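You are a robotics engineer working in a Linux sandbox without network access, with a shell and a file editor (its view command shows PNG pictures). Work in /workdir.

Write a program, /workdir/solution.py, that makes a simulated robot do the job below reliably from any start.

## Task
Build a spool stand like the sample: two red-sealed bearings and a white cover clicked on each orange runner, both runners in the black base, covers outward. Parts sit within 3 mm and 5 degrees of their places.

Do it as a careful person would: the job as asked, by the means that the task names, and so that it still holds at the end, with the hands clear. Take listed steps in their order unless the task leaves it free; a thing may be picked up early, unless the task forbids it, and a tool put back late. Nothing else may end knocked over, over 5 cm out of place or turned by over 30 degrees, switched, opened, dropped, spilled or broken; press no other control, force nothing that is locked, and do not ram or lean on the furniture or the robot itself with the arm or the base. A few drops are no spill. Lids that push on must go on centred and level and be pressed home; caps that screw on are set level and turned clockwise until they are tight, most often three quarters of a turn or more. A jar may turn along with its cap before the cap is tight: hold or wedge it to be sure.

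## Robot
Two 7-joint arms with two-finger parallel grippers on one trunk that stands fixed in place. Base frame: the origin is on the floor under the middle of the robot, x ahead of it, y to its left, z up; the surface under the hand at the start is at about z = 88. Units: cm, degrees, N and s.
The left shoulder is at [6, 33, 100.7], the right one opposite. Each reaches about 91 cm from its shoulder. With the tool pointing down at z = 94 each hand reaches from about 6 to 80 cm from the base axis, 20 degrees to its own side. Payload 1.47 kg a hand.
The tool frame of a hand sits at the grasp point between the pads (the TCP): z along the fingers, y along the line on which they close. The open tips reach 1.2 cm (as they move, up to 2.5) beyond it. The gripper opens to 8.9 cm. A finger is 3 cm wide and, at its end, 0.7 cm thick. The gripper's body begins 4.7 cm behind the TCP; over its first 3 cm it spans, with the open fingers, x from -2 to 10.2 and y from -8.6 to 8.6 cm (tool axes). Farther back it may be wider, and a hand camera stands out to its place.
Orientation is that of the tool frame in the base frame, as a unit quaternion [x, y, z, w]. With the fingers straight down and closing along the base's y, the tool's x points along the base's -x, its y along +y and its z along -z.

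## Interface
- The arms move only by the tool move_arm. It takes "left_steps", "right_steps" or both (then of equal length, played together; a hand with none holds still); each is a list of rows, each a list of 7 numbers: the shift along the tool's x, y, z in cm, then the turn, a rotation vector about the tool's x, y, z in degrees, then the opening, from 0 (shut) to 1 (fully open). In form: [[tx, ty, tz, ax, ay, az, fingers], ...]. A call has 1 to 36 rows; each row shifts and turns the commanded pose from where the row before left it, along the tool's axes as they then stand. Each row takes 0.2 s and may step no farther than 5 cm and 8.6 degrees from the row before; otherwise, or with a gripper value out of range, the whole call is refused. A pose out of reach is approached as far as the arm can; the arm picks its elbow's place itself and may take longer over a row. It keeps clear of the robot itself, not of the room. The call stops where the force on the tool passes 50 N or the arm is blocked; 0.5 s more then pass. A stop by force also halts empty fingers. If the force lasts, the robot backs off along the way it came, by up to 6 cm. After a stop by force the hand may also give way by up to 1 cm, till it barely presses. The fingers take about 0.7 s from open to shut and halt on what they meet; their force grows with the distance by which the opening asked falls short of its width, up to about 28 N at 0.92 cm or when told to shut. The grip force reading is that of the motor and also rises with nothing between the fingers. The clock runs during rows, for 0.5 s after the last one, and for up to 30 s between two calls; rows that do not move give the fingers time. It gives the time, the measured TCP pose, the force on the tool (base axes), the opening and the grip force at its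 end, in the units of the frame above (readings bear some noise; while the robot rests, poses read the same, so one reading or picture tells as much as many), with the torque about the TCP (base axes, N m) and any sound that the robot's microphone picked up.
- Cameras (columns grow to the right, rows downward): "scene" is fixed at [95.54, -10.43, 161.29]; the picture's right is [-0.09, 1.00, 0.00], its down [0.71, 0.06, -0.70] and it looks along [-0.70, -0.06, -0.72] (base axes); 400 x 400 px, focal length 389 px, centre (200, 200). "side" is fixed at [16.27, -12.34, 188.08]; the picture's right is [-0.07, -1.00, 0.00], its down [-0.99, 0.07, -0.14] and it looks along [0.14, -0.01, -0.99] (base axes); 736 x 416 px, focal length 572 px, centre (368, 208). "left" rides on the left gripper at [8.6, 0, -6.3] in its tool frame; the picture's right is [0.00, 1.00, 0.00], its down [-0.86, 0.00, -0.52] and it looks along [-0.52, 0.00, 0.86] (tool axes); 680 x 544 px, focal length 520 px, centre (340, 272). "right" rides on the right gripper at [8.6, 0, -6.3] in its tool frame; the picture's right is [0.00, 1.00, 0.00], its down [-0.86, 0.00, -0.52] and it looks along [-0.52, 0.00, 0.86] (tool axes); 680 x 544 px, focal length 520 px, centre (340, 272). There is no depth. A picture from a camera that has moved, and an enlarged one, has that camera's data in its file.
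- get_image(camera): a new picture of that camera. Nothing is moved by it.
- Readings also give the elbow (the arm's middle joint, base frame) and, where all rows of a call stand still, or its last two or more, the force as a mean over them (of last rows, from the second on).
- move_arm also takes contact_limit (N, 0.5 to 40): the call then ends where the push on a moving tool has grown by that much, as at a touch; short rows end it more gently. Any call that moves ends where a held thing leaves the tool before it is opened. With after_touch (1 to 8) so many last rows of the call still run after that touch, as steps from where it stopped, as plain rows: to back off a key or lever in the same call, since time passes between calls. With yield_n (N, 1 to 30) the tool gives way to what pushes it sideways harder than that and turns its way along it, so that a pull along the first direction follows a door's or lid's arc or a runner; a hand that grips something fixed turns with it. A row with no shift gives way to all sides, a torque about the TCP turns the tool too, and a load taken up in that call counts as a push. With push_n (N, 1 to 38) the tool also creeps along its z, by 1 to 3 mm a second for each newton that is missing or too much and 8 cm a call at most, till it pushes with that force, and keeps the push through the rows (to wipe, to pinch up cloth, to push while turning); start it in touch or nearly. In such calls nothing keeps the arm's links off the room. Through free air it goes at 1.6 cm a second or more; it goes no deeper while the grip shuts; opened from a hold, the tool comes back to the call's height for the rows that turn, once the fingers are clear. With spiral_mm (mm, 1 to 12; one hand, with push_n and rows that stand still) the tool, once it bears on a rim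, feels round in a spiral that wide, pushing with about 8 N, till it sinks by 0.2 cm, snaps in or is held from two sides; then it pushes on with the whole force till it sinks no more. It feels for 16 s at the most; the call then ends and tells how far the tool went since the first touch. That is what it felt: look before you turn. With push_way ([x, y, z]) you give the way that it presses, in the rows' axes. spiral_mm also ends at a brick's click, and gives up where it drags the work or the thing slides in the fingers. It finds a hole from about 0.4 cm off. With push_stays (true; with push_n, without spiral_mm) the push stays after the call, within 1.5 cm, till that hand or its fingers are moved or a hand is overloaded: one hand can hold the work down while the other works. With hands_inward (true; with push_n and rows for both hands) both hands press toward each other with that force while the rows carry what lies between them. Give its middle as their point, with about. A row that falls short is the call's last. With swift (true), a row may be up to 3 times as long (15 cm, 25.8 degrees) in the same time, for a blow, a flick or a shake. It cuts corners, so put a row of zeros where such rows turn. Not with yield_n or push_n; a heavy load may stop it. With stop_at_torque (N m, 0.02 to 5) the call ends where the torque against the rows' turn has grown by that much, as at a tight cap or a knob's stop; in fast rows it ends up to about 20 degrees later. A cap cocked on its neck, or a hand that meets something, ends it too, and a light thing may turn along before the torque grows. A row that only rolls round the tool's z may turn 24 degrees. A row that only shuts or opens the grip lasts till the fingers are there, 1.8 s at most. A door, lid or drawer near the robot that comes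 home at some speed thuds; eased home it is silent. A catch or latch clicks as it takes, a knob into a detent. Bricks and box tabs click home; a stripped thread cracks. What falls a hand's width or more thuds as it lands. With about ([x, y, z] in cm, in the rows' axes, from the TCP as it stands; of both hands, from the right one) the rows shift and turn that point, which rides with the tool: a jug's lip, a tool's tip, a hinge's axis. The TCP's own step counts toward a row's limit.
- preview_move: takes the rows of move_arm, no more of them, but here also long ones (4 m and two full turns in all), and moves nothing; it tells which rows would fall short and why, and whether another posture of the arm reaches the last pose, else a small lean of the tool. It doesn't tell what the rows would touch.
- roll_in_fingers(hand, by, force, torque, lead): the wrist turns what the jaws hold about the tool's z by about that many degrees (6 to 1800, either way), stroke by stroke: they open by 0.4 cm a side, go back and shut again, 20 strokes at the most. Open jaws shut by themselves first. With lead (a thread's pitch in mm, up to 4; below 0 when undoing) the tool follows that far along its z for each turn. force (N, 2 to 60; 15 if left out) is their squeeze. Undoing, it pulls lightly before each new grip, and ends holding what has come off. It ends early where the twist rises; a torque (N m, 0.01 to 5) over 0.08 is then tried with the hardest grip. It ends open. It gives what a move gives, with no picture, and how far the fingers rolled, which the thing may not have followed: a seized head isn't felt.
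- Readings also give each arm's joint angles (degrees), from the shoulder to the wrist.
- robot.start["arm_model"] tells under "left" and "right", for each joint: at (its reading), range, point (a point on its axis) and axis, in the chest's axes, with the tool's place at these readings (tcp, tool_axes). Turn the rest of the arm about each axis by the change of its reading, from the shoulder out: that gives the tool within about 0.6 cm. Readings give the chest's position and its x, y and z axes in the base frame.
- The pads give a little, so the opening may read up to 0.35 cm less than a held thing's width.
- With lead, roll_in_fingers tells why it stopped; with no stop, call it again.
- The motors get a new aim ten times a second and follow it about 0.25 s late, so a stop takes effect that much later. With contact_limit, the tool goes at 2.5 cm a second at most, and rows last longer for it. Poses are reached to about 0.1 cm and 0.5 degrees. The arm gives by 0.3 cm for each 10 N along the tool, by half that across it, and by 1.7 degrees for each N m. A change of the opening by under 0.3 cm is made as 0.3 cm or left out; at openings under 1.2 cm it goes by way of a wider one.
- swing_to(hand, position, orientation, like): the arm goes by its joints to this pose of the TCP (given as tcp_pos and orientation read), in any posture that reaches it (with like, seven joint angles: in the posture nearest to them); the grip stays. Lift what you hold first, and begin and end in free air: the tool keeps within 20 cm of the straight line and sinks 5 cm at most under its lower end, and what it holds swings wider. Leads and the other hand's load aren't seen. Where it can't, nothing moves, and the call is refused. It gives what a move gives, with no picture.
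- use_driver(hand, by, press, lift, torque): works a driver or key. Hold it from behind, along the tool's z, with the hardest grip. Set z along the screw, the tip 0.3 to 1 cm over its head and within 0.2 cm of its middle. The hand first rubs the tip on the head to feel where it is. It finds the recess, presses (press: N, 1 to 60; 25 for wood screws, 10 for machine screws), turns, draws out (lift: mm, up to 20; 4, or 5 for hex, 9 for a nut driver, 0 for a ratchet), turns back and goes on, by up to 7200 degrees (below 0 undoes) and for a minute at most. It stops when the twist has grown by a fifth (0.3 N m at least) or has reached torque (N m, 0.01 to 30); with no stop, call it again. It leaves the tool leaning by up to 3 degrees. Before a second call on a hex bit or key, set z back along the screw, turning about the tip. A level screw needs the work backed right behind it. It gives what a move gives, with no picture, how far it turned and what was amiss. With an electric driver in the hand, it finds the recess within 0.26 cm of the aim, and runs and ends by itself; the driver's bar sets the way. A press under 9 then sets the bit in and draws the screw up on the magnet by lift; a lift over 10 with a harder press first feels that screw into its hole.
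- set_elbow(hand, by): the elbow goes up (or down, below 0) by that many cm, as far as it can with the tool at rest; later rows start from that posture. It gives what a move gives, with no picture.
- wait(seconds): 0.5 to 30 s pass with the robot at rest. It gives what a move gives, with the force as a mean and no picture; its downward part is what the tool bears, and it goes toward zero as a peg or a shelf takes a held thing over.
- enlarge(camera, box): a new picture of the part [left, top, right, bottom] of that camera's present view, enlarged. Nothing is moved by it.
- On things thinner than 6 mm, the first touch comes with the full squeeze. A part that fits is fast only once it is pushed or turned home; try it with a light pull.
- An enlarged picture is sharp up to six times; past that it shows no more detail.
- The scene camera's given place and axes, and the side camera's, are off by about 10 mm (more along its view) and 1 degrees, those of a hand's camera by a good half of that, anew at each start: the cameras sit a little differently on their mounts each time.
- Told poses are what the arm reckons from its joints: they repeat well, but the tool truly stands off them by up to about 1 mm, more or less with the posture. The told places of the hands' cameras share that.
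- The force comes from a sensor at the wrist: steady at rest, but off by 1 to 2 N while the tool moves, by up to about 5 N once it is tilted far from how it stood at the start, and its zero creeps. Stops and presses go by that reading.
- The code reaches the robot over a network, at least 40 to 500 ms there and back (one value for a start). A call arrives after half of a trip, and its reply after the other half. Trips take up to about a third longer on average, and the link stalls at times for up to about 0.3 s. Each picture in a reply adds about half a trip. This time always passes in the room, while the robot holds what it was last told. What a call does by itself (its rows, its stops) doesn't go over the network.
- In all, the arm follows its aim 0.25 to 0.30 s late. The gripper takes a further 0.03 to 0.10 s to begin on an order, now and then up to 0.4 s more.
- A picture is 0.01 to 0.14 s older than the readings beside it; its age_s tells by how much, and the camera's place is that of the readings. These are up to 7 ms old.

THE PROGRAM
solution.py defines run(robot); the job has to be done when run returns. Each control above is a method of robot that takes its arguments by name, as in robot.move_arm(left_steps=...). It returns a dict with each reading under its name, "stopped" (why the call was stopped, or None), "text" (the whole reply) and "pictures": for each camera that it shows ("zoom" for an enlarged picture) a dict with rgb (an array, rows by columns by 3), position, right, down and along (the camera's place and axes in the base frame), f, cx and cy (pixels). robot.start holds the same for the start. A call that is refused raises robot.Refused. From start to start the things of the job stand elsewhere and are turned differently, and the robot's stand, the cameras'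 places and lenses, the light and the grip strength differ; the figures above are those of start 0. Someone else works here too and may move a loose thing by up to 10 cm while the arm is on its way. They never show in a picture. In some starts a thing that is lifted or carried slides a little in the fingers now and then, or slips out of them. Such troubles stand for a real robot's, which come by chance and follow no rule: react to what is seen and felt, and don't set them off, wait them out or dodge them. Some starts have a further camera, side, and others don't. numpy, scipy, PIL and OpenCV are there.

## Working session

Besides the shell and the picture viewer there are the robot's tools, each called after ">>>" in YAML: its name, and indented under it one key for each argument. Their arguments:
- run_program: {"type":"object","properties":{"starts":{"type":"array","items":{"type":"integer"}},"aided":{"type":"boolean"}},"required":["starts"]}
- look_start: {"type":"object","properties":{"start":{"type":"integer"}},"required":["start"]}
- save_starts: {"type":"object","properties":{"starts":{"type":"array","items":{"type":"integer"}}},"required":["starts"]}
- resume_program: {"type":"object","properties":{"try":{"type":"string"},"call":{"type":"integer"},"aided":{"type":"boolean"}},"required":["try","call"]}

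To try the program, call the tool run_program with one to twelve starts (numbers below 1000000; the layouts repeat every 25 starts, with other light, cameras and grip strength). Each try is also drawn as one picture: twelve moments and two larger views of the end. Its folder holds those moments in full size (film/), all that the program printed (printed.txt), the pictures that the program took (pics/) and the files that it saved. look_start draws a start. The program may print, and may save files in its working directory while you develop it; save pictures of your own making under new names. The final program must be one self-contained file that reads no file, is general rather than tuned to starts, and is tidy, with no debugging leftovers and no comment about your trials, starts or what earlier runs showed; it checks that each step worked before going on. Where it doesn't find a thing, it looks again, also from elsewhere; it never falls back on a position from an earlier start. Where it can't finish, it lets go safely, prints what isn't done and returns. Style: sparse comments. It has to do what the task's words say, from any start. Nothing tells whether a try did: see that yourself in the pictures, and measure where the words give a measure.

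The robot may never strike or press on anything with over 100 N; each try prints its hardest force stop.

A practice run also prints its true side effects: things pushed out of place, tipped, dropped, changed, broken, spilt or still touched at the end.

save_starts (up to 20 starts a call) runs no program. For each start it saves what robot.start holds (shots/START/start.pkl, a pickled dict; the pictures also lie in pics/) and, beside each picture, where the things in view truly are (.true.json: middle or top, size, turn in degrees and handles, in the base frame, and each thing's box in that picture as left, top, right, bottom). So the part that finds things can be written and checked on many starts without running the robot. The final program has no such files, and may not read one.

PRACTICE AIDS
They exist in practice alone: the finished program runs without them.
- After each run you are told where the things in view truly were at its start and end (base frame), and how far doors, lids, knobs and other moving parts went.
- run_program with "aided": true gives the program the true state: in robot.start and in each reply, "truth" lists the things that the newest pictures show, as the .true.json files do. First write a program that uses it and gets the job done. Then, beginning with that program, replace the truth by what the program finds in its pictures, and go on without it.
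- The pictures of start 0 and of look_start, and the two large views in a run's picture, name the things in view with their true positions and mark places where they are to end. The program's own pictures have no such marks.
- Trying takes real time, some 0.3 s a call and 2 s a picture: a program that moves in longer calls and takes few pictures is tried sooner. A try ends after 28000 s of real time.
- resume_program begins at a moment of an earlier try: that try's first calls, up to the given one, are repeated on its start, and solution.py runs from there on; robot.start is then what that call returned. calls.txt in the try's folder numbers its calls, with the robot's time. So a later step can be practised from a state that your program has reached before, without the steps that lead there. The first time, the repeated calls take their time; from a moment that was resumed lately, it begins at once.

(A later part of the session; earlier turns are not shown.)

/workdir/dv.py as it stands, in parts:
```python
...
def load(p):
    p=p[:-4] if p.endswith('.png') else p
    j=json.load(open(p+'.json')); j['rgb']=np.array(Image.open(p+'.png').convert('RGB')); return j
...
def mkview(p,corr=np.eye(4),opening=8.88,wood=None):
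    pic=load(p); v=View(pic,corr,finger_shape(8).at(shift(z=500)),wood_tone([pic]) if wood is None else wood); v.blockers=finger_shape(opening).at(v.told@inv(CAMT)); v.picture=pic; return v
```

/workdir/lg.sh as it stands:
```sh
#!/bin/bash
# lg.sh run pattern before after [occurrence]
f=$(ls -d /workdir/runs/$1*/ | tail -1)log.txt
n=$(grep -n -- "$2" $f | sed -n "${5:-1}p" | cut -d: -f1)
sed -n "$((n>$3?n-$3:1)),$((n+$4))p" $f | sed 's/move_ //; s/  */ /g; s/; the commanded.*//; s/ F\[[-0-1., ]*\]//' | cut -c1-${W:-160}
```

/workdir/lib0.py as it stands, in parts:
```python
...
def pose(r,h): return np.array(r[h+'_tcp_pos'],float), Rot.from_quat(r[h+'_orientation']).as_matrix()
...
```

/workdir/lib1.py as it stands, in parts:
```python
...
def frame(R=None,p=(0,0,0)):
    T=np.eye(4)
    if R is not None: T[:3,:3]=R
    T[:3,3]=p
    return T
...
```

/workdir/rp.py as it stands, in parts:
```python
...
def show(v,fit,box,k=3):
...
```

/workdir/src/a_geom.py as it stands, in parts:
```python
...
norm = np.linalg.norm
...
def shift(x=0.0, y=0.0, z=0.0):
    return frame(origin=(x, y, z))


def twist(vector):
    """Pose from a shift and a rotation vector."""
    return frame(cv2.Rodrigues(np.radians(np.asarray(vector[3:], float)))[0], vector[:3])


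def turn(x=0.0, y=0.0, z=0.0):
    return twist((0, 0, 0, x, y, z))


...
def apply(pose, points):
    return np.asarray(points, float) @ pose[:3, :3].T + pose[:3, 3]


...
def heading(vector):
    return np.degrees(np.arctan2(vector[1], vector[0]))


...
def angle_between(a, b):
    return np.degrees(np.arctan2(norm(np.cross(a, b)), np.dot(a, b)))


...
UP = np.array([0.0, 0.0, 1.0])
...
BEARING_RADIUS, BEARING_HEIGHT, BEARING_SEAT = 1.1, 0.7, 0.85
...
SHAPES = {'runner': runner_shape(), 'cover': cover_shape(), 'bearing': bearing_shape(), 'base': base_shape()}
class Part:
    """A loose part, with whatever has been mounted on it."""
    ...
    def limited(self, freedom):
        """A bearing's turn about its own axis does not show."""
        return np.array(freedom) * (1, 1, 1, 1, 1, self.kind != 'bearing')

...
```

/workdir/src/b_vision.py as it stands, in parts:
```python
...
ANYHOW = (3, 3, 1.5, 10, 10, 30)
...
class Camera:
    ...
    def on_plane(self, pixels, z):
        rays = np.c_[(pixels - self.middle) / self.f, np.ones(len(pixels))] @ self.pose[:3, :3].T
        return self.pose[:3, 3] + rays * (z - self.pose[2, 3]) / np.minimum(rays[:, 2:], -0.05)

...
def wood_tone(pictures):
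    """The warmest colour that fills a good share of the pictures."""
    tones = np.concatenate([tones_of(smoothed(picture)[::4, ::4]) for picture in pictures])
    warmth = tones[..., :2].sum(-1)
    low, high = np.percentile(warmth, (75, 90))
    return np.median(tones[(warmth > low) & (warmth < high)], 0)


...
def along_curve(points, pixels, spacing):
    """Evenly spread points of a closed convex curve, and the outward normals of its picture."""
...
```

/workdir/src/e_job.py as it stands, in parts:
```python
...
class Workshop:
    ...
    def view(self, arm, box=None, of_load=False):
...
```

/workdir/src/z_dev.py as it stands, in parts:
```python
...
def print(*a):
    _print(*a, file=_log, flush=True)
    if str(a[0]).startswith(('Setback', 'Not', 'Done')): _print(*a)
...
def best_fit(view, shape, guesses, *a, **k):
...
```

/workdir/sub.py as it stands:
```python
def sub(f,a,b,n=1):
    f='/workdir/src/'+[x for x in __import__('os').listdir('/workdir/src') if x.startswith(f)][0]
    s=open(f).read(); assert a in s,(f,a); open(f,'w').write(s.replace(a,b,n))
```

```bash
cd /workdir && for s in 5012 5016 5017 5021; do echo == $s; W=140 ./lg.sh 027_start$s "FORCED on" 0 22 | grep -v "^ #"; done; ls runs/027_start5017/pics | sed -n '30,44p'
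```

```text
== 5012
FORCED on runner [-0.41 1.8 ] []
Setback: a bearing slipped out of the right hand.
> find bearing(55.54,-1.89,88.00 y11.7 t0.0)
> search R bearing(55.54,-1.89,88.00 y11.7 t0.0)
Setback: a bearing cannot be found.
> find bearing(55.54,-1.89,88.00 y11.7 t0.0)
> search R bearing(55.54,-1.89,88.00 y11.7 t0.0)
== 5016
FORCED on runner [1.43 2.16] []
Setback: a bearing slipped out of the left hand.
> find bearing(43.31,12.37,88.00 y109.4 t0.0)
 fit#149 found_seated (41.74,14.38,88.02 y-108.6 t0.0) d[-0.02 0.01 0.01][0. 0. 0.03] s0.57 n150
 sits axle 2 False s0.00 n0 d[0. 0. 0.]0.0 s0.00 n0 d[0. 0. 0.]0.0
> search L bearing(43.31,12.37,88.00 y109.4 t0.0)
Setback: a bearing cannot be found.
> find bearing(43.31,12.37,88.00 y109.4 t0.0)
 fit#164 found_seated (41.73,14.39,88.02 y-108.6 t0.0) d[-0.02 0. 0.01][0. 0. 0.05] s0.56 n149
 sits axle 2 False s0.00 n0 d[0. 0. 0.]0.0 s0.00 n0 d[0. 0. 0.]0.0
== 5017
FORCED on runner [2.63 2.22] []
Setback: a bearing slipped out of the right hand.
> find bearing(32.48,8.70,88.00 y-21.4 t0.0)
 fit#70 found_seated (33.64,11.80,88.08 y-149.6 t0.0) d[-0.02 0.13 0.02][ 0. 0. -0.29] s0.60 n144
 sits axle 2 False s0.00 n0 d[ 0. -0. 0.]0.0 s0.00 n0 d[ 0. -0. 0.]0.0
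> search L bearing(32.48,8.70,88.00 y-21.4 t0.0)
Setback: a bearing cannot be found.
> find bearing(32.48,8.70,88.00 y-21.4 t0.0)
 fit#84 found_seated (33.63,11.82,88.07 y-149.6 t0.0) d[-0.02 0.11 0.01][ 0. 0. -0.29] s0.59 n143
 sits axle 2 False s0.00 n0 d[ 0. -0. 0.]0.0 s0.00 n0 d[ 0. -0. 0.]0.0
> search L bearing(32.48,8.70,88.00 y-21.4 t0.0)
== 5021
FORCED on runner [0.28 1.18] []
Setback: a bearing slipped out of the right hand.
> find bearing(53.17,6.24,88.00 y10.6 t0.0)
> search L bearing(53.17,6.24,88.00 y10.6 t0.0)
 fit#82 refit (53.27,6.08,87.95 y-0.0 t0.1) d[0. 0. 0.][-0. 0. -0.] s0.00 n0
 fit#82 refit (53.27,6.08,87.99 y-0.0 t0.0) d[-0. 0. 0.][0. 0. 0.] s0.00 n0
> search L bearing(53.27,6.08,87.95 y-0.0 t0.1)
 fit#86 refit (53.26,6.10,87.95 y-0.0 t0.3) d[ 0. -0. 0.][ 0. 0. -0.] s0.00 n0
 fit#86 refit (53.26,6.10,87.99 y-0.0 t0.0) d[-0. 0. 0.][0. 0. 0.] s0.00 n0
 fit#88 refit (53.25,5.91,89.96 y-2.1 t21.1) d[-0.06 -0.09 -0.13][-1.71 1.26 -0.19] s1.00 n97
 fit#88 refit (53.34,5.99,87.99 y-2.1 t0.0) d[0. 0. 0.][0. 0. 0.] s0.00 n0
> straighten bearing(53.25,5.91,89.96 y-2.1 t21.1)
> pick L bearing(53.25,5.91,89.96 y-2.1 t21.1) grip(w2.20 lean0 x-0.6)
057_right.png
060_right.json
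060_right.png
064_right.json
064_right.png
067_right.json
067_right.png
071_right.json
071_right.png
079_right.json
079_right.png
089_left.json
089_left.png
091_left.json
091_left.png
```

```bash
cd /workdir && cat mont.py; ls runs/027_start5017/pics | grep png | sed -n '20,32p' | tr '\n' ' '; ls runs/027_start5012/pics | grep png | tail -3; ls runs/027_start5021/pics | grep png | tail -3; python3 mont.py v/m.png 3 0.8 runs/027_start5017/fit0070.jpg runs/027_start5017/pics/079_right.png runs/027_start5016/fit0149.jpg runs/027_start5021/fit0088.jpg $(ls runs/027_start5021/pics/*.png | tail -3 | head -1) $(ls runs/027_start5012/pics/*.png | tail -3 | head -1)
```

```text
import cv2,sys,numpy as np
# mont.py out cols scale files...
out,cols,sc=sys.argv[1],int(sys.argv[2]),float(sys.argv[3])
ims=[cv2.imread(f) for f in sys.argv[4:]]
h=max(i.shape[0] for i in ims);w=max(i.shape[1] for i in ims)
res=[]
for f,i in zip(sys.argv[4:],ims):
    c=np.zeros((h,w,3),np.uint8);c[:i.shape[0],:i.shape[1]]=i
    c=cv2.resize(c,None,fx=sc,fy=sc,interpolation=cv2.INTER_AREA)
    cv2.putText(c,f.split('/')[-1][:-4],(3,12),0,.4,(0,255,255),1);res.append(c)
while len(res)%cols: res.append(np.zeros_like(res[0]))
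cv2.imwrite(out,np.vstack([np.hstack(res[i:i+cols]) for i in range(0,len(res),cols)]))
079_right.png 089_left.png 091_left.png 093_left.png 095_left.png 098_left.png 100_left.png 102_left.png 104_left.png 107_left.png 109_left.png 111_left.png 113_left.png 436_right.png
438_right.png
441_scene.png
341_left.png
344_left.png
347_scene.png
```

View /workdir/v/m.png

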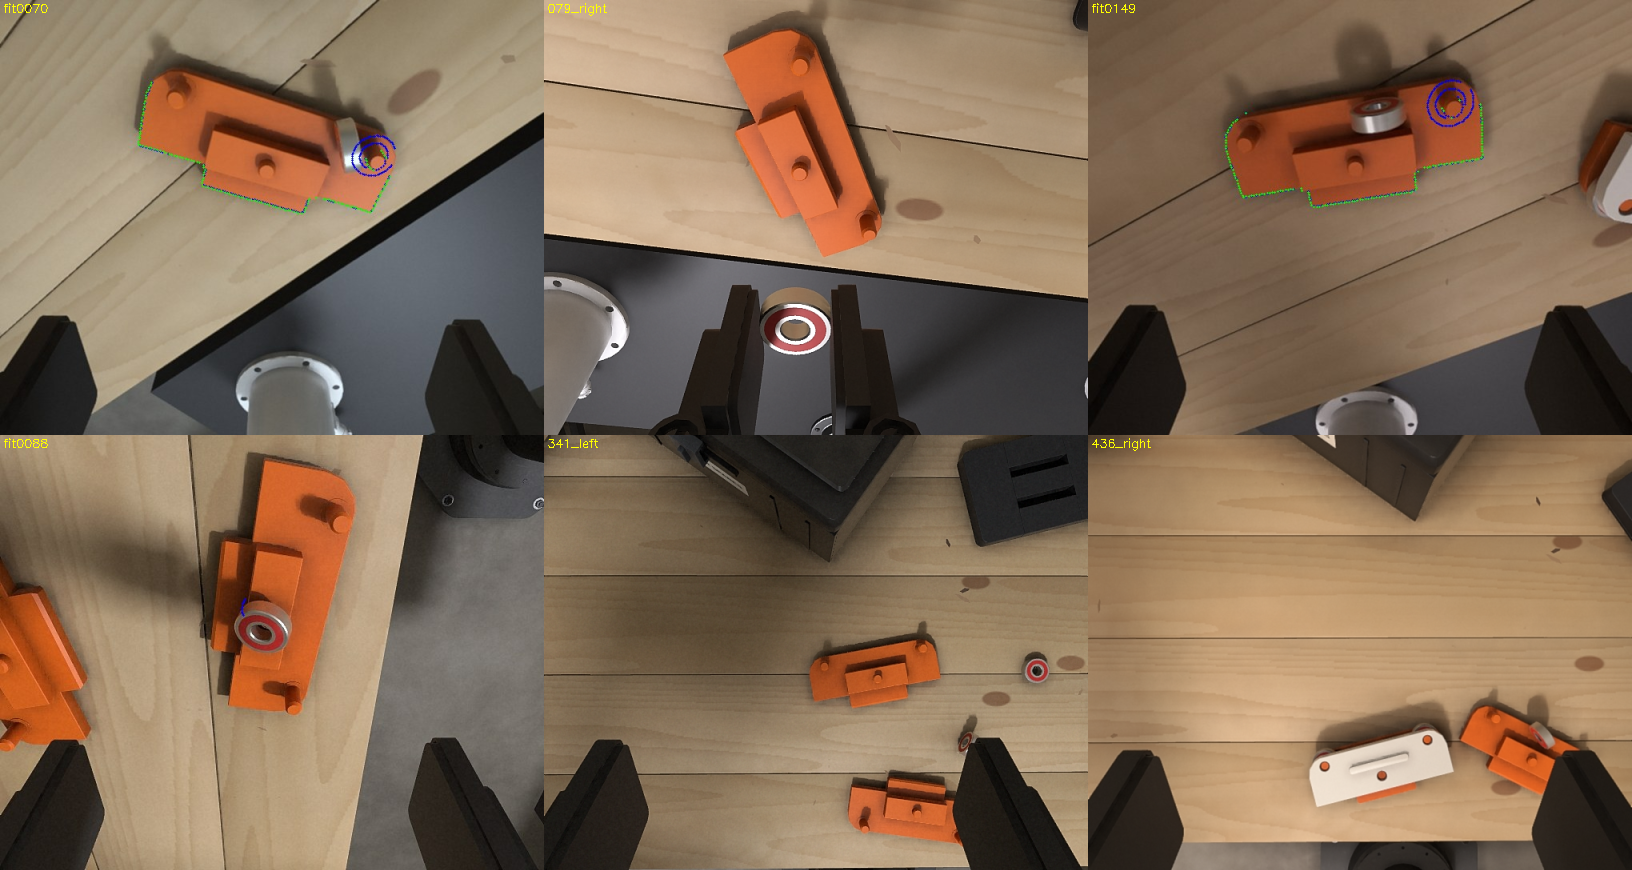

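```bash
cd /workdir && for s in 5015 5018; do echo == $s; sed -n '/FORCED on/,$p' runs/027_start$s/log.txt | grep -v "^      #\|sits\|restart\|genexpr\|TEXT" | grep -v " s0.00 n0" | sed 's/ d\[.*\] s/ s/; s/  */ /g' | cut -c1-110 | head -64; done
```

```text
== 5015
FORCED on runner [-3.74 1.21] []
Setback: a bearing slipped out of the right hand.
> find bearing(50.83,-5.38,88.00 y46.2 t0.0)
 fit#64 found_seated (50.26,-1.39,87.99 y116.3 t0.0) s0.71 n331
 fit#66 refit (50.73,-5.44,88.86 y-0.0 t1.7) s1.00 n107
 fit#66 refit (50.38,-5.66,88.03 y-0.0 t0.0) s0.51 n53
> straighten bearing(50.73,-5.44,88.86 y-0.0 t1.7)
> pick L bearing(50.73,-5.44,88.86 y-0.0 t1.7) grip(w2.20 lean0 x-0.1)
 fit#70 refit (50.70,-5.50,88.78 y0.0 t1.9) s1.00 n107
 fit#70 refit (50.74,-5.11,88.02 y0.0 t0.0) s0.53 n57
> put_aside L
> put_down L (53.00,-12.00,88.01 y44.6 t0.0)
> find bearing(53.00,-12.00,88.01 y44.6 t0.0)
> search R bearing(53.00,-12.00,88.01 y44.6 t0.0)
 fit#85 refit (53.06,-11.70,88.85 y-0.0 t1.6) s1.00 n107
 fit#85 refit (52.67,-11.85,88.03 y-0.0 t0.0) s0.47 n50
> straighten bearing(53.06,-11.70,88.85 y-0.0 t1.6)
> pick L bearing(53.06,-11.70,88.85 y-0.0 t1.6) grip(w2.20 lean0 x-0.0)
 fit#89 refit (53.01,-11.76,88.73 y-0.0 t1.7) s0.98 n105
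 fit#89 refit (52.77,-11.48,88.01 y-0.0 t0.0) s0.55 n59
> put_aside L
> put_down L (53.00,-12.00,88.01 y44.9 t0.0)
> find bearing(53.00,-12.00,88.01 y44.9 t0.0)
> search R bearing(53.00,-12.00,88.01 y44.9 t0.0)
 fit#104 refit (53.20,-11.70,88.87 y-0.0 t1.5) s1.00 n107
 fit#104 refit (52.80,-11.86,88.03 y-0.0 t0.0) s0.46 n49
> straighten bearing(53.20,-11.70,88.87 y-0.0 t1.5)
> pick L bearing(53.20,-11.70,88.87 y-0.0 t1.5) grip(w2.20 lean0 x-0.0)
 fit#108 refit (53.15,-11.77,88.74 y-0.0 t1.8) s0.98 n105
 fit#108 refit (52.91,-11.48,88.01 y-0.0 t0.0) s0.54 n58
> put_aside L
> put_down L (53.00,-12.00,88.01 y-44.7 t0.0)
> find bearing(53.00,-12.00,88.01 y-44.7 t0.0)
> search R bearing(53.00,-12.00,88.01 y-44.7 t0.0)
 fit#125 refit (53.16,-11.77,88.88 y-0.0 t1.5) s1.00 n107
 fit#125 refit (52.76,-11.93,88.03 y-0.0 t0.0) s0.47 n50
> straighten bearing(53.16,-11.77,88.88 y-0.0 t1.5)
> pick L bearing(53.16,-11.77,88.88 y-0.0 t1.5) grip(w2.20 lean0 x-0.0)
 fit#129 refit (53.14,-11.84,88.75 y-0.0 t1.6) s0.97 n104
 fit#129 refit (52.89,-11.54,88.01 y-0.0 t0.0) s0.53 n57
> put_aside L
> put_down L (53.00,-12.00,88.01 y45.0 t0.0)
> find bearing(53.00,-12.00,88.01 y45.0 t0.0)
> search R bearing(53.00,-12.00,88.01 y45.0 t0.0)
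 fit#144 refit (53.09,-11.77,88.84 y-0.0 t0.5) s1.00 n107
 fit#144 refit (52.68,-11.94,88.03 y-0.0 t0.0) s0.45 n48
> straighten bearing(53.09,-11.77,88.84 y-0.0 t0.5)
> pick L bearing(53.09,-11.77,88.84 y-0.0 t0.5) grip(w2.20 lean0 x-0.0)
 fit#148 refit (53.04,-11.82,88.75 y-0.0 t0.8) s0.98 n105
 fit#148 refit (52.78,-11.53,88.02 y-0.0 t0.0) s0.49 n52
> put_aside L
> put_down L (53.00,-12.00,88.01 y45.0 t0.0)
> find bearing(53.00,-12.00,88.01 y45.0 t0.0)
> search R bearing(53.00,-12.00,88.01 y45.0 t0.0)
 fit#163 refit (53.05,-11.84,88.88 y0.0 t0.4) s1.00 n106
 fit#163 refit (52.61,-12.01,88.03 y0.0 t0.0) s0.44 n47
> straighten bearing(53.05,-11.84,88.88 y0.0 t0.4)
> pick L bearing(53.05,-11.84,88.88 y0.0 t0.4) grip(w2.20 lean0 x0.0)
 fit#167 refit (53.02,-11.93,88.75 y0.0 t0.8) s0.97 n104
 fit#167 refit (52.75,-11.63,88.01 y0.0 t0.0) s0.53 n57
> put_aside L
> put_down L (53.00,-12.00,88.01 y-44.9 t0.0)
> find bearing(53.00,-12.00,88.01 y-44.9 t0.0)
> search R bearing(53.00,-12.00,88.01 y-44.9 t0.0)
== 5018
FORCED on runner [-0.96 3.04] []
Setback: a bearing slipped out of the right hand.
> find bearing(35.70,6.68,88.00 y18.5 t0.0)
> search L bearing(35.70,6.68,88.00 y18.5 t0.0)
 fit#76 refit (38.16,6.63,87.97 y0.0 t0.4) s1.00 n109
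 fit#76 refit (38.17,6.62,87.99 y0.0 t0.0) s1.00 n109
 fit#76 refit (38.17,6.62,87.99 y0.0 t0.0) s1.00 n109
> pick L bearing(37.30,17.10,88.00 y0.0 t0.0) grip(w2.20 lean0 x0.0)
 fit#79 refit (37.24,17.05,88.00 y0.0 t0.0) s1.00 n109
 fit#86 refit (32.49,5.93,88.04 y-95.0 t0.0) s0.90 n174
FORCED on runner [-2.37 1.12] []
Setback: a bearing slipped out of the left hand.
> find bearing(33.86,8.22,88.00 y-87.2 t0.0)
 fit#94 found_seated (32.53,5.97,88.03 y-94.6 t0.0) s0.55 n134
 fit#96 refit (34.30,11.35,88.77 y0.0 t0.4) s1.00 n109
 fit#96 refit (34.05,11.58,88.00 y0.0 t0.0) s0.45 n49
> straighten bearing(34.30,11.35,88.77 y0.0 t0.4)
> pick L bearing(34.30,11.35,88.77 y0.0 t0.4) grip(w2.20 lean0 x-0.0)
 fit#99 refit (34.32,11.32,88.83 y0.0 t0.2) s1.00 n109
 fit#99 refit (34.12,11.64,88.00 y0.0 t0.0) s0.46 n50
> put_aside L
> put_down L (37.00,16.00,87.99 y75.4 t0.0)
> find bearing(37.00,16.00,87.99 y75.4 t0.0)
> search L bearing(37.00,16.00,87.99 y75.4 t0.0)
 fit#113 refit (37.12,16.02,87.99 y-0.0 t0.1) s1.00 n109
 fit#113 refit (37.13,16.01,87.99 y-0.0 t0.0) s1.00 n109
 fit#113 refit (37.13,16.01,87.99 y-0.0 t0.0) s1.00 n109
> pick L bearing(37.13,16.01,87.99 y-0.0 t0.0) grip(w2.20 lean0 x0.0)
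 fit#116 refit (37.13,16.02,87.99 y-0.0 t0.0) s1.00 n109
 fit#123 refit (32.49,5.99,88.03 y-94.8 t0.0) s0.90 n177
FORCED on runner [3.83 0.82] []
Setback: a bearing slipped out of the left hand.
> find bearing(32.97,2.14,88.00 y-86.9 t0.0)
 fit#132 found_seated (32.54,5.99,88.02 y-94.8 t0.0) s0.51 n155
 fit#134 refit (33.19,2.14,88.81 y0.0 t0.3) s1.00 n109
 fit#134 refit (32.94,2.41,88.00 y0.0 t0.0) s0.46 n50
> straighten bearing(33.19,2.14,88.81 y0.0 t0.3)
> pick L bearing(33.19,2.14,88.81 y0.0 t0.3) grip(w2.20 lean0 x0.5)
 fit#137 refit (33.21,2.12,88.81 y0.0 t0.3) s1.00 n109
 fit#137 refit (33.01,2.44,88.00 y0.0 t0.0) s0.47 n51
> put_aside L
> put_down L (37.00,-4.00,87.99 y29.9 t0.0)
> find bearing(37.00,-4.00,87.99 y29.9 t0.0)
> search R bearing(37.00,-4.00,87.99 y29.9 t0.0)
 fit#152 refit (37.12,-4.04,88.84 y0.0 t1.7) s1.00 n107
 fit#152 refit (36.78,-4.28,88.02 y0.0 t0.0) s0.46 n49
> straighten bearing(37.12,-4.04,88.84 y0.0 t1.7)
> pick R bearing(37.12,-4.04,88.84 y0.0 t1.7) grip(w2.20 lean0 x0.1)
 fit#155 refit (37.13,-4.03,88.84 y0.0 t1.6) s1.00 n108
 fit#155 refit (36.84,-4.27,88.02 y0.0 t0.0) s0.45 n49
Setback: the right hand met something on its way.
> find bearing(37.13,-4.03,88.84 y0.0 t1.6)
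> search R bearing(37.13,-4.03,88.84 y0.0 t1.6)
 fit#165 refit (36.98,-3.83,88.87 y0.0 t1.4) s1.00 n112
 fit#165 refit (36.74,-3.98,88.02 y0.0 t0.0) s0.41 n46
> straighten bearing(36.98,-3.83,88.87 y0.0 t1.4)
> pick L bearing(36.98,-3.83,88.87 y0.0 t1.4) grip(w2.20 lean0 x0.1)
 fit#169 refit (37.03,-3.75,88.83 y0.0 t1.8) s1.00 n107
 fit#169 refit (36.73,-3.47,88.00 y0.0 t0.0) s0.42 n46
Setback: the left hand met something on its way.
> find bearing(37.03,-3.75,88.83 y0.0 t1.8)
> search R bearing(37.03,-3.75,88.83 y0.0 t1.8)
 fit#178 refit (37.00,-3.86,88.86 y0.0 t1.6) s1.00 n112
 fit#178 refit (36.76,-4.01,88.02 y0.0 t0.0) s0.42 n47
```

```bash
cd /workdir && W=150 ./lg.sh 027_start5015 "fit#70 refit" 2 16; W=150 ./lg.sh 027_start5018 "fit#137 refit" 2 14;  ls runs/027_start5015/pics | grep png | sed -n '21,30p' | tr '\n' ' '; python3 mont.py v/m.png 3 0.8 runs/027_start5015/fit0070.jpg runs/027_start5015/fit0089.jpg runs/027_start5018/fit0155.jpg
```

```text
 #68 189.2 r (30.00,-34.99,114.04 y0.2 t179.5) F[0.2, 0.1, -0.6] w8.88 j7=-9 e-30,126 
 #69 193.2 l (50.77,-4.31,96.85 y-90.0 t179.7) F[-0.4, 0.7, 0.0] w3.23 j7=-47 e24,126 
 fit#70 refit (50.70,-5.50,88.78 y0.0 t1.9) d[-0.02 -0.06 -0.08][0.35 0.26 0.01] s1.00 n107
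 fit#70 refit (50.74,-5.11,88.02 y0.0 t0.0) d[0.03 0.39 0.01][0. 0. 0.] s0.53 n57
 #71 195.4 l (50.76,-5.55,96.34 y-89.8 t179.7) F[0.3, 0.6, -0.1] w3.23 j7=-46 e24,125 
 #72 198.6 l (50.77,-5.53,91.27 y-89.8 t179.7) F[-0.1, 0.4, 0.2] w3.23 j7=-45 e23,125 7 
 #73 205.8 l (50.73,-5.54,91.36 y-90.5 t179.4) F[0.6, 0.8, 3.0] w2.39 j7=-45 e23,125 
 #74 207.1 l (50.74,-5.52,93.75 y-90.4 t179.4) F[0.0, 0.3, -0.7] w2.39 j7=-46 e23,125 
> put_aside L
> put_down L (53.00,-12.00,88.01 y44.6 t0.0)
 #75 208.3 l (50.78,-5.53,93.95 y-90.4 t179.5) F[-0.4, 0.0, -0.8] w2.39 j7=-46 e23,125 
 #76 210.4 l (53.02,-12.00,94.00 y-45.2 t179.4) F[-0.5, 0.5, -0.4] w2.39 j7=1 e18,120 
 #77 212.0 l (53.04,-11.97,93.05 y-45.2 t179.3) F[0.1, 0.6, -0.3] w2.39 j7=1 e18,120 7 
 #78 215.0 l (53.10,-11.99,91.37 y-45.2 t179.3) F[0.0, 0.4, 0.1] w2.39 j7=1 e18,120 3 TOUCH 
 #79 216.2 l (53.10,-11.99,91.37 y-45.2 t179.3) F[0.2, 0.5, 0.3] w3.4 j7=1 e18,120 
 #80 217.6 l (53.01,-12.05,95.35 y-45.3 t179.3) F[0.0, 0.2, 0.0] w3.4 j7=1 e18,120 
> find bearing(53.00,-12.00,88.01 y44.6 t0.0)
> search R bearing(53.00,-12.00,88.01 y44.6 t0.0)
 #81 222.4 l (30.15,35.12,113.74 y-0.5 t179.7) F[0.3, 0.3, 0.0] w3.4 j7=7 e39,125 
 #135 279.9 l (32.42,3.02,96.60 y-49.0 t179.9) F[0.5, 0.2, -0.3] w3.23 j7=-7 e32,130 
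 #136 281.4 l (32.65,3.16,96.68 y-59.7 t179.9) F[0.5, 0.1, -0.4] w3.23 j7=-17 e32,130 
 fit#137 refit (33.21,2.12,88.81 y0.0 t0.3) d[ 0.02 -0.02 0. ][ 0.01 -0.02 0. ] s1.00 n109
 fit#137 refit (33.01,2.44,88.00 y0.0 t0.0) d[-0.2 0.31 0.01][ 0. 0. -0.] s0.47 n51
 #138 283.4 l (33.73,1.22,96.29 y-60.1 t179.7) F[0.1, 0.3, -0.3] w3.23 j7=-15 e31,130 
 #139 286.3 l (33.72,1.30,91.33 y-60.0 t179.7) F[0.4, -0.1, -0.4] w3.23 j7=-14 e30,130 7 
 #140 288.9 l (33.73,1.30,91.35 y-60.0 t179.7) F[0.2, -0.1, 0.0] w2.16 j7=-14 e30,130 
 #141 290.2 l (33.72,1.28,93.84 y-60.1 t179.8) F[0.2, 0.1, -1.1] w2.16 j7=-15 e31,130 
> put_aside L
> put_down L (37.00,-4.00,87.99 y29.9 t0.0)
 #142 291.7 l (37.56,-4.84,93.94 y-60.1 t179.9) F[0.6, 0.3, -0.7] w2.16 j7=-7 e28,129 
 #143 293.1 l (37.53,-4.84,93.07 y-60.0 t179.7) F[0.4, 0.2, -1.0] w2.16 j7=-7 e28,129 7 
 #144 296.1 l (37.52,-4.83,91.32 y-60.1 t179.6) F[0.4, 0.1, -0.5] w2.16 j7=-6 e27,129 3 TOUCH 
 #145 297.2 l (37.52,-4.83,91.32 y-60.1 t179.6) F[0.3, 0.3, -0.3] w3.15 j7=-6 e27,129 
 #146 298.5 l (37.49,-4.79,95.33 y-60.1 t179.7) F[-0.3, 0.1, -0.5] w3.15 j7=-8 e28,129 
> find bearing(37.00,-4.00,87.99 y29.9 t0.0)
 #147 300.0 r (30.03,-35.01,114.00 y0.1 t179.6) w8.88 j7=-4 e-33,126 
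082_right.png 085_right.png 090_left.png 105_right.png 107_right.png 112_left.png 127_right.png 130_right.png 134_left.png 149_right.png 
```

View /workdir/v/m.png

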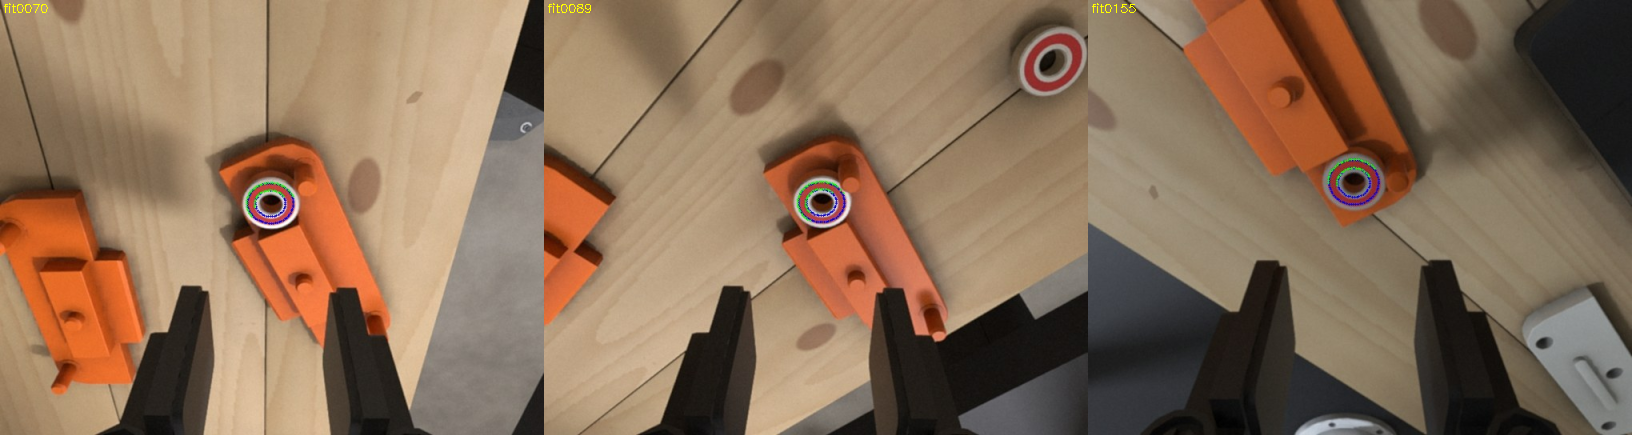

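```bash
cd /workdir && for s in 5013 5014 5019 5020; do echo == $s; sed -n '/FORCED on/,$p' runs/027_start$s/log.txt | grep "^FORCED\|^Setb\|> straighten\|> drag\|> slide_free\|> put_down\|> click" | sed 's/  */ /g; s/Setback: //; s/ y[-0-9.]* / /g; s/bearing/b/; s/runner/r/' | cut -c1-70 | head -42 | tr '\n' '|'; echo; done
```

```text
== 5013
FORCED on r [-2.32 1.72] []|a b slipped out of the left hand.|> straighten b(54.84,1.63,89.37 t34.8)|> put_down L (63.26,5.93,88.85 t50.0)|FORCED on r [1.1 1.06] []|a b slipped out of the left hand.|> straighten b(57.76,-0.73,90.07 t17.1)|> put_down L (63.00,6.00,88.01 t0.0)|FORCED on r [-3.15 3.23] ['axle 1']|a b slipped out of the left hand.|> straighten b(54.63,2.55,89.33 t30.8)|> put_down L (63.00,6.00,88.01 t0.0)|> straighten b(61.94,5.56,88.79 t0.5)|> put_down L (63.00,6.00,88.01 t0.0)|the r has moved out of reach.|> put_down L (55.00,0.00,88.01 t0.0)|the left hand met something on its way.|the right hand missed a r.|the right hand missed a r.|the left hand missed a r.|> put_down R (51.90,-8.62,88.01 t0.0)|a b has left its axle.|> put_down R (57.00,0.00,88.09 t0.0)|> click_cover r(51.96,-8.60,88.27 t0.0)|a base has moved.|
== 5014
FORCED on r [1.62 3.13] ['axle 1']|a b slipped out of the right hand.|> straighten b(50.13,-0.48,89.00 t0.2)|the right hand met something on its way.|> straighten b(50.29,-0.30,88.98 t0.1)|the right hand met something on its way.|> straighten b(50.37,-0.26,88.98 t0.2)|the left hand met something on its way.|> straighten b(50.42,-0.41,89.01 t0.2)|the left hand met something on its way.|> straighten b(50.43,-0.43,88.99 t0.1)|the right hand met something on its way.|> straighten b(50.65,-0.25,88.98 t0.1)|the left hand met something on its way.|> straighten b(50.72,-0.30,89.00 t0.2)|the left hand met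 something on its way.|> straighten b(50.73,-0.39,88.99 t0.2)|the right hand met something on its way.|> straighten b(50.64,-0.48,89.01 t0.0)|> put_down R (47.00,-10.00,88.09 t0.0)|FORCED on r [-2.55 3.01] ['axle 1']|a b slipped out of the right hand.|> click_cover r(47.29,1.14,88.18 t0.0)|
== 5019
FORCED on r [-1.88 2.33] ['axle 1']|a b slipped out of the left hand.|FORCED on r [-0.34 1.75] ['axle 1']|a b slipped out of the left hand.|> click_cover r(35.97,21.03,88.18 t0.0)|> put_down R (41.75,12.21,88.00 t0.0)|> put_down L (37.00,10.00,88.03 t0.0)|> put_down R (37.00,10.00,88.04 t0.0)|> click_cover r(41.96,12.39,88.27 t0.0)|
== 5020
FORCED on r [-3.5 3.11] []|a b slipped out of the left hand.|FORCED on r [-0.25 2.98] []|a b slipped out of the left hand.|> straighten b(51.42,13.77,88.42 t27.6)|> put_down R (55.00,18.00,88.06 t0.0)|FORCED on r [-0.22 1.01] []|a b slipped out of the left hand.|> straighten b(48.76,11.89,89.52 t0.1)|> put_down L (53.00,20.00,88.02 t0.0)|> click_cover r(48.13,11.28,88.21 t0.0)|> put_down L (53.76,2.27,88.00 t0.0)|> click_cover r(53.89,2.27,88.20 t0.0)|> put_down R (65.00,-18.00,88.00 t0.0)|
```

```bash
cd /workdir && sed -n '/FORCED on/,$p' runs/027_start5014/log.txt | grep -B3 "met something" | grep "^      #.* 7 \|^--" | cut -c1-120 | head -12; grep -m1 -A8 "FORCED on" runs/027_start5014/log.txt | cut -c1-120 | grep fit; grep "  cam" runs/027_start5014/log.txt; n=$(sed -n '/FORCED on/,$p' runs/027_start5014/log.txt | grep -B8 "met something" | grep -o "fit#[0-9]*" | uniq | head -3 | sed 's/fit#//'); python3 mont.py v/m.png 3 0.8 $(for i in $n; do printf "runs/027_start5014/fit%04d.jpg " $i; done)
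```

```text
      #172 329.8 move_ r (50.28,-0.36,92.48 y29.7 t158.4) F[-0.3, 0.8, 1.2] w3.26 j7=17 e-30,129 7 TOUCH 
--
      #183 345.7 move_ r (50.34,-0.17,92.09 y0.1 t179.7) F[-0.4, 0.0, 1.4] w3.26 j7=44 e-28,127 7 TOUCH 
--
      #198 377.2 move_ l (50.35,-0.43,92.06 y0.0 t179.7) F[0.1, -0.1, 1.0] w3.26 j7=42 e26,127 7 TOUCH 
--
      #209 402.4 move_ l (51.33,0.01,92.04 y-150.0 t179.7) F[-0.3, 0.3, 0.6] w3.26 j7=-114 e24,126 7 TOUCH 
--
      #220 423.8 move_ r (50.63,-0.20,92.47 y29.8 t157.8) F[-0.1, 0.8, 1.1] w3.33 j7=16 e-29,129 7 TOUCH 
--
      #232 449.7 move_ l (51.44,0.07,92.04 y-150.1 t179.6) F[-0.2, 0.5, 1.0] w3.26 j7=-114 e24,126 7 TOUCH 
--
    fit#165 found_seated (46.72,0.48,88.12 y-81.0 t0.0) d[ 0.01 -0.04  0.  ][0.   0.   0.02] s0.73 n271
  cam [-0.26 -0.37 -0.07] [ 0.26  0.14 -0.1 ] table 88.051
  cam [-0.3   0.54 -0.34] [-0.58  0.11 -0.47] table 88.089
```

View /workdir/v/m.png

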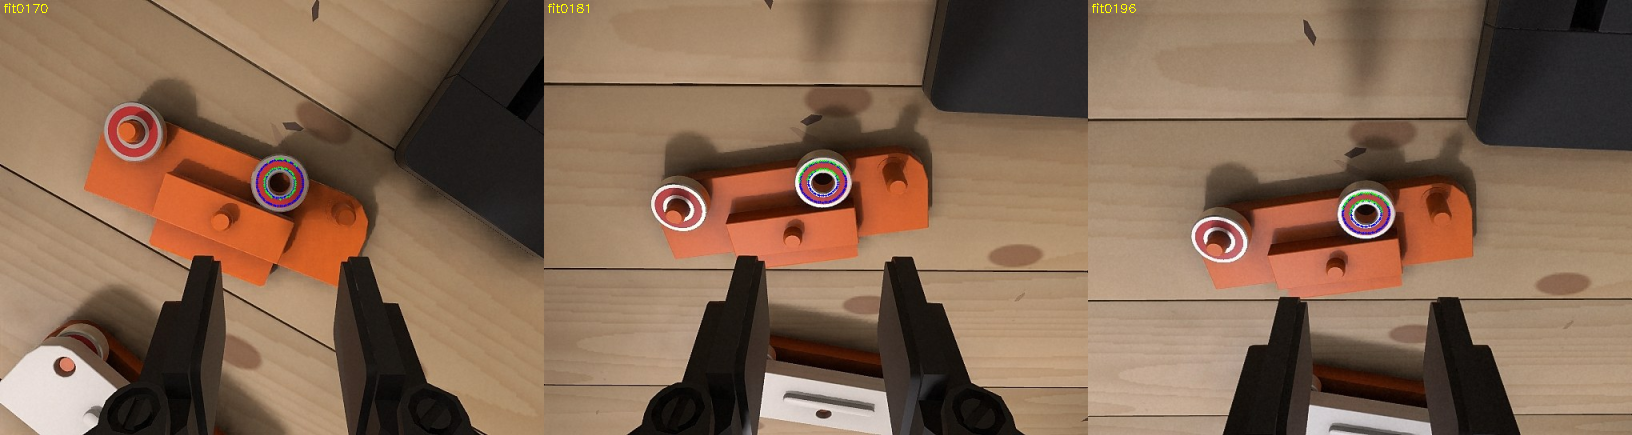

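```bash
cd /workdir && python3 - <<'EOF'
from sub import sub
sub('a', """BEARING_RADIUS, BEARING_HEIGHT, BEARING_SEAT = 1.1, 0.7, 0.85
""", """BEARING_RADIUS, SEAL_RADIUS, BEARING_HEIGHT, BEARING_SEAT = 1.1, 0.915, 0.7, 0.85
""")
sub('a', "for radius, side in ((0.915, 1), (0.595, -1))", "for radius, side in ((SEAL_RADIUS, 1), (0.595, -1))")
sub('a', '''        """A bearing's turn about its own axis does not show."""
        return np.array(freedom) * (1, 1, 1, 1, 1, self.kind != 'bearing')
''', '''        """The turn of a bearing that lies flat does not show."""
        return np.array(freedom) * (1, 1, 1, 1, 1, self.kind != 'bearing' or self.fallen)
''')
sub('b', '''def detect(view, part, table,''', '''def tilted_bearings(view, pixels, table):
    """The poses of a bearing, tilted either way, at which its seal would show as this patch."""
    eye, outline = view.pose[:3, 3], cv2.convexHull(np.float32(pixels))[:, 0]
    rays = view.on_plane(along_curve(outline, outline, 1)[0], table) - eye
    rays /= norm(rays, axis=1, keepdims=True)
    major = np.linalg.eigh(np.cov(rays.T))[1][:, 2]
    ahead = rays.mean(0) / norm(rays.mean(0))
    long, short = np.ptp(rays @ major), np.ptp(rays @ np.cross(ahead, major))
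    height = np.clip(eye[2] + ahead[2] * 2 * SEAL_RADIUS / long, table + BEARING_HEIGHT, table + 3)
    minor = np.cross(major, ahead) / norm(np.cross(major, ahead))
    facing = frame(np.column_stack([np.cross(ahead, minor), minor, -ahead]), eye + ahead * (height - eye[2]) / ahead[2])
    tilt = np.degrees(np.arccos(min(short / long, 1)))
    return [facing @ turn(x=sense * tilt) @ shift(z=-BEARING_HEIGHT) for sense in (-1, 1)]


def detect(view, part, table,''')
sub('b', """        fit = best_fit(view, shape, guesses, part.limited(freedom), search=part.search)
        if fit.convincing""", """        fit = best_fit(view, shape, guesses, part.limited(freedom), search=part.search)
        if part.kind == 'bearing' and part.fallen and fit.score < 0.9:
            fit = best_fit(view, shape, guesses + tilted_bearings(view, pixels, table), freedom, search=part.search)
        if fit.convincing""")
EOF
cat > t25.py <<'EOF'
from dv import *
import re
# run the fallen-bearing detector over all hand pictures taken after the forced drop
def cams(run):
    out={}
    for l,side in zip([l for l in open(f'runs/{run}/log.txt') if l.startswith('  cam')],('left','right')):
        a=[float(x) for x in re.findall(r'-?\d+\.\d*',l)]; out[side]=(twist(a[:6]),a[6])
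    return out
for run,truth,lo,hi in (('027_start5017',(32.7,7.7,89.9),82,125),('027_start5016',(44.3,12.3,89.9),175,225),('027_start5012',(56.9,-2.8,89.9),405,440),('027_start5021',(58.8,0.1,89.1),315,345)):
    C=cams(run); print(run,truth)
    files=sorted(glob.glob(f'runs/{run}/pics/*_left.png')+glob.glob(f'runs/{run}/pics/*_right.png'))
    for f in files:
        n=int(f.split('/')[-1][:3]); side=f.split('_')[-1][:-4]
        if not lo<=n<=hi: continue
        v=mkview(f,C[side][0],wood=wood_tone([load(g) for g in files if side in g][:3])); p=Part('bearing'); p.fallen=True
        t=time.time(); fits=detect(v,p,C[side][1],ANYHOW)
        d=np.array(truth)-v.pose[:3,3]
        print('  ',n,side,'dist',round(norm(d)),'slant',round(angle_between(d,-UP)),'az',round(heading(d)),[(apply(q.pose,SHAPES['bearing'].centre).round(1).tolist(),round(angle_between(q.pose[:3,2],UP)),round(heading(q.pose[:3,2])),round(q.score,2),q.count) for q in fits if norm(q.pose[:2,3]-truth[:2])<3],len(fits),round(time.time()-t,1))
EOF
python3 t25.py 2>&1 | sed 's/np.float64//g' | head -70
```

```text
027_start5017 (32.7, 7.7, 89.9)
   89 left dist 18 slant 24 az 163 [] 0 0.0
   91 left dist 34 slant 3 az -149 [] 1 0.2
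   93 left dist 36 slant 18 az -97 [] 1 0.1
   95 left dist 36 slant 18 az 122 [] 2 0.1
   98 left dist 34 slant 3 az -153 [] 2 0.3
   100 left dist 38 slant 26 az -118 [] 1 0.0
   102 left dist 37 slant 21 az 96 [([32.5, 7.4, 90.8], 85, -112, (0.61), 34)] 3 0.2
   104 left dist 18 slant 24 az 163 [] 0 0.0
   107 left dist 34 slant 3 az -154 [] 1 0.2
   109 left dist 36 slant 18 az -97 [] 1 0.1
   111 left dist 36 slant 18 az 122 [] 2 0.1
   113 left dist 34 slant 3 az -150 [] 2 0.2
   115 left dist 38 slant 26 az -118 [] 1 0.0
   118 left dist 36 slant 21 az 96 [([32.5, 7.2, 91.1], 85, -112, (0.61), 34)] 3 0.2
   120 left dist 18 slant 24 az 163 [] 0 0.0
   122 left dist 34 slant 3 az -152 [] 1 0.1
   124 left dist 36 slant 18 az -97 [] 1 0.1
027_start5016 (44.3, 12.3, 89.9)
   181 left dist 17 slant 17 az 159 [] 0 0.0
   183 left dist 34 slant 2 az 6 [] 0 0.0
   186 left dist 36 slant 20 az -54 [] 0 0.1
   188 left dist 35 slant 18 az 115 [] 0 0.0
   190 left dist 35 slant 15 az 0 [] 0 0.1
   193 left dist 37 slant 25 az -116 [] 0 0.0
   195 left dist 38 slant 27 az 53 [] 1 0.1
   197 left dist 17 slant 17 az 159 [] 0 0.0
   199 left dist 34 slant 2 az 2 [] 0 0.0
   201 left dist 36 slant 20 az -54 [] 0 0.1
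   203 left dist 35 slant 18 az 116 [] 0 0.0
   206 left dist 35 slant 15 az 0 [] 0 0.1
   208 left dist 37 slant 25 az -116 [] 0 0.0
   210 left dist 38 slant 28 az 53 [] 1 0.1
   214 left dist 17 slant 17 az 160 [] 0 0.0
   217 left dist 34 slant 2 az 1 [] 0 0.0
   219 left dist 36 slant 20 az -54 [] 0 0.1
   221 left dist 35 slant 18 az 115 [] 0 0.0
   223 left dist 35 slant 15 az -1 [] 0 0.0
   225 left dist 37 slant 25 az -116 [] 0 0.0
027_start5012 (56.9, -2.8, 89.9)
   406 right dist 38 slant 28 az 48 [] 0 0.0
   410 right dist 33 slant 3 az -36 [] 0 0.0
   412 right dist 36 slant 22 az -56 [] 0 0.2
   414 right dist 35 slant 17 az 117 [] 1 0.2
   416 right dist 35 slant 16 az -6 [] 0 0.0
   419 right dist 37 slant 26 az -113 [] 0 0.0
   424 right dist 38 slant 27 az 48 [] 0 0.0
   427 right dist 33 slant 3 az -32 [] 0 0.0
   429 right dist 36 slant 22 az -56 [] 0 0.3
   431 right dist 35 slant 17 az 117 [] 1 0.2
   433 right dist 35 slant 16 az -6 [] 0 0.0
   436 right dist 37 slant 26 az -113 [] 0 0.0
   438 right dist 38 slant 28 az 48 [] 0 0.0
027_start5021 (58.8, 0.1, 89.1)
   318 left dist 36 slant 1 az 142 [] 3 0.1
   320 left dist 37 slant 17 az -60 [] 1 0.0
   322 left dist 38 slant 19 az 121 [] 3 0.1
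   325 left dist 37 slant 13 az 3 [] 3 0.1
   327 left dist 39 slant 24 az -121 [] 1 0.0
   329 left dist 40 slant 26 az 57 [([58.4, -0.4, 88.6], 38, 61, (0.7), 43)] 3 0.3
   333 left dist 36 slant 1 az 128 [] 3 0.2
   335 left dist 37 slant 17 az -60 [] 1 0.1
   337 left dist 38 slant 19 az 122 [] 3 0.3
   339 left dist 37 slant 12 az 3 [] 3 0.2
   341 left dist 39 slant 24 az -122 [] 1 0.1
   344 left dist 40 slant 26 az 57 [([58.7, 0.2, 88.5], 87, -120, (0.87), 45)] 3 0.6
```

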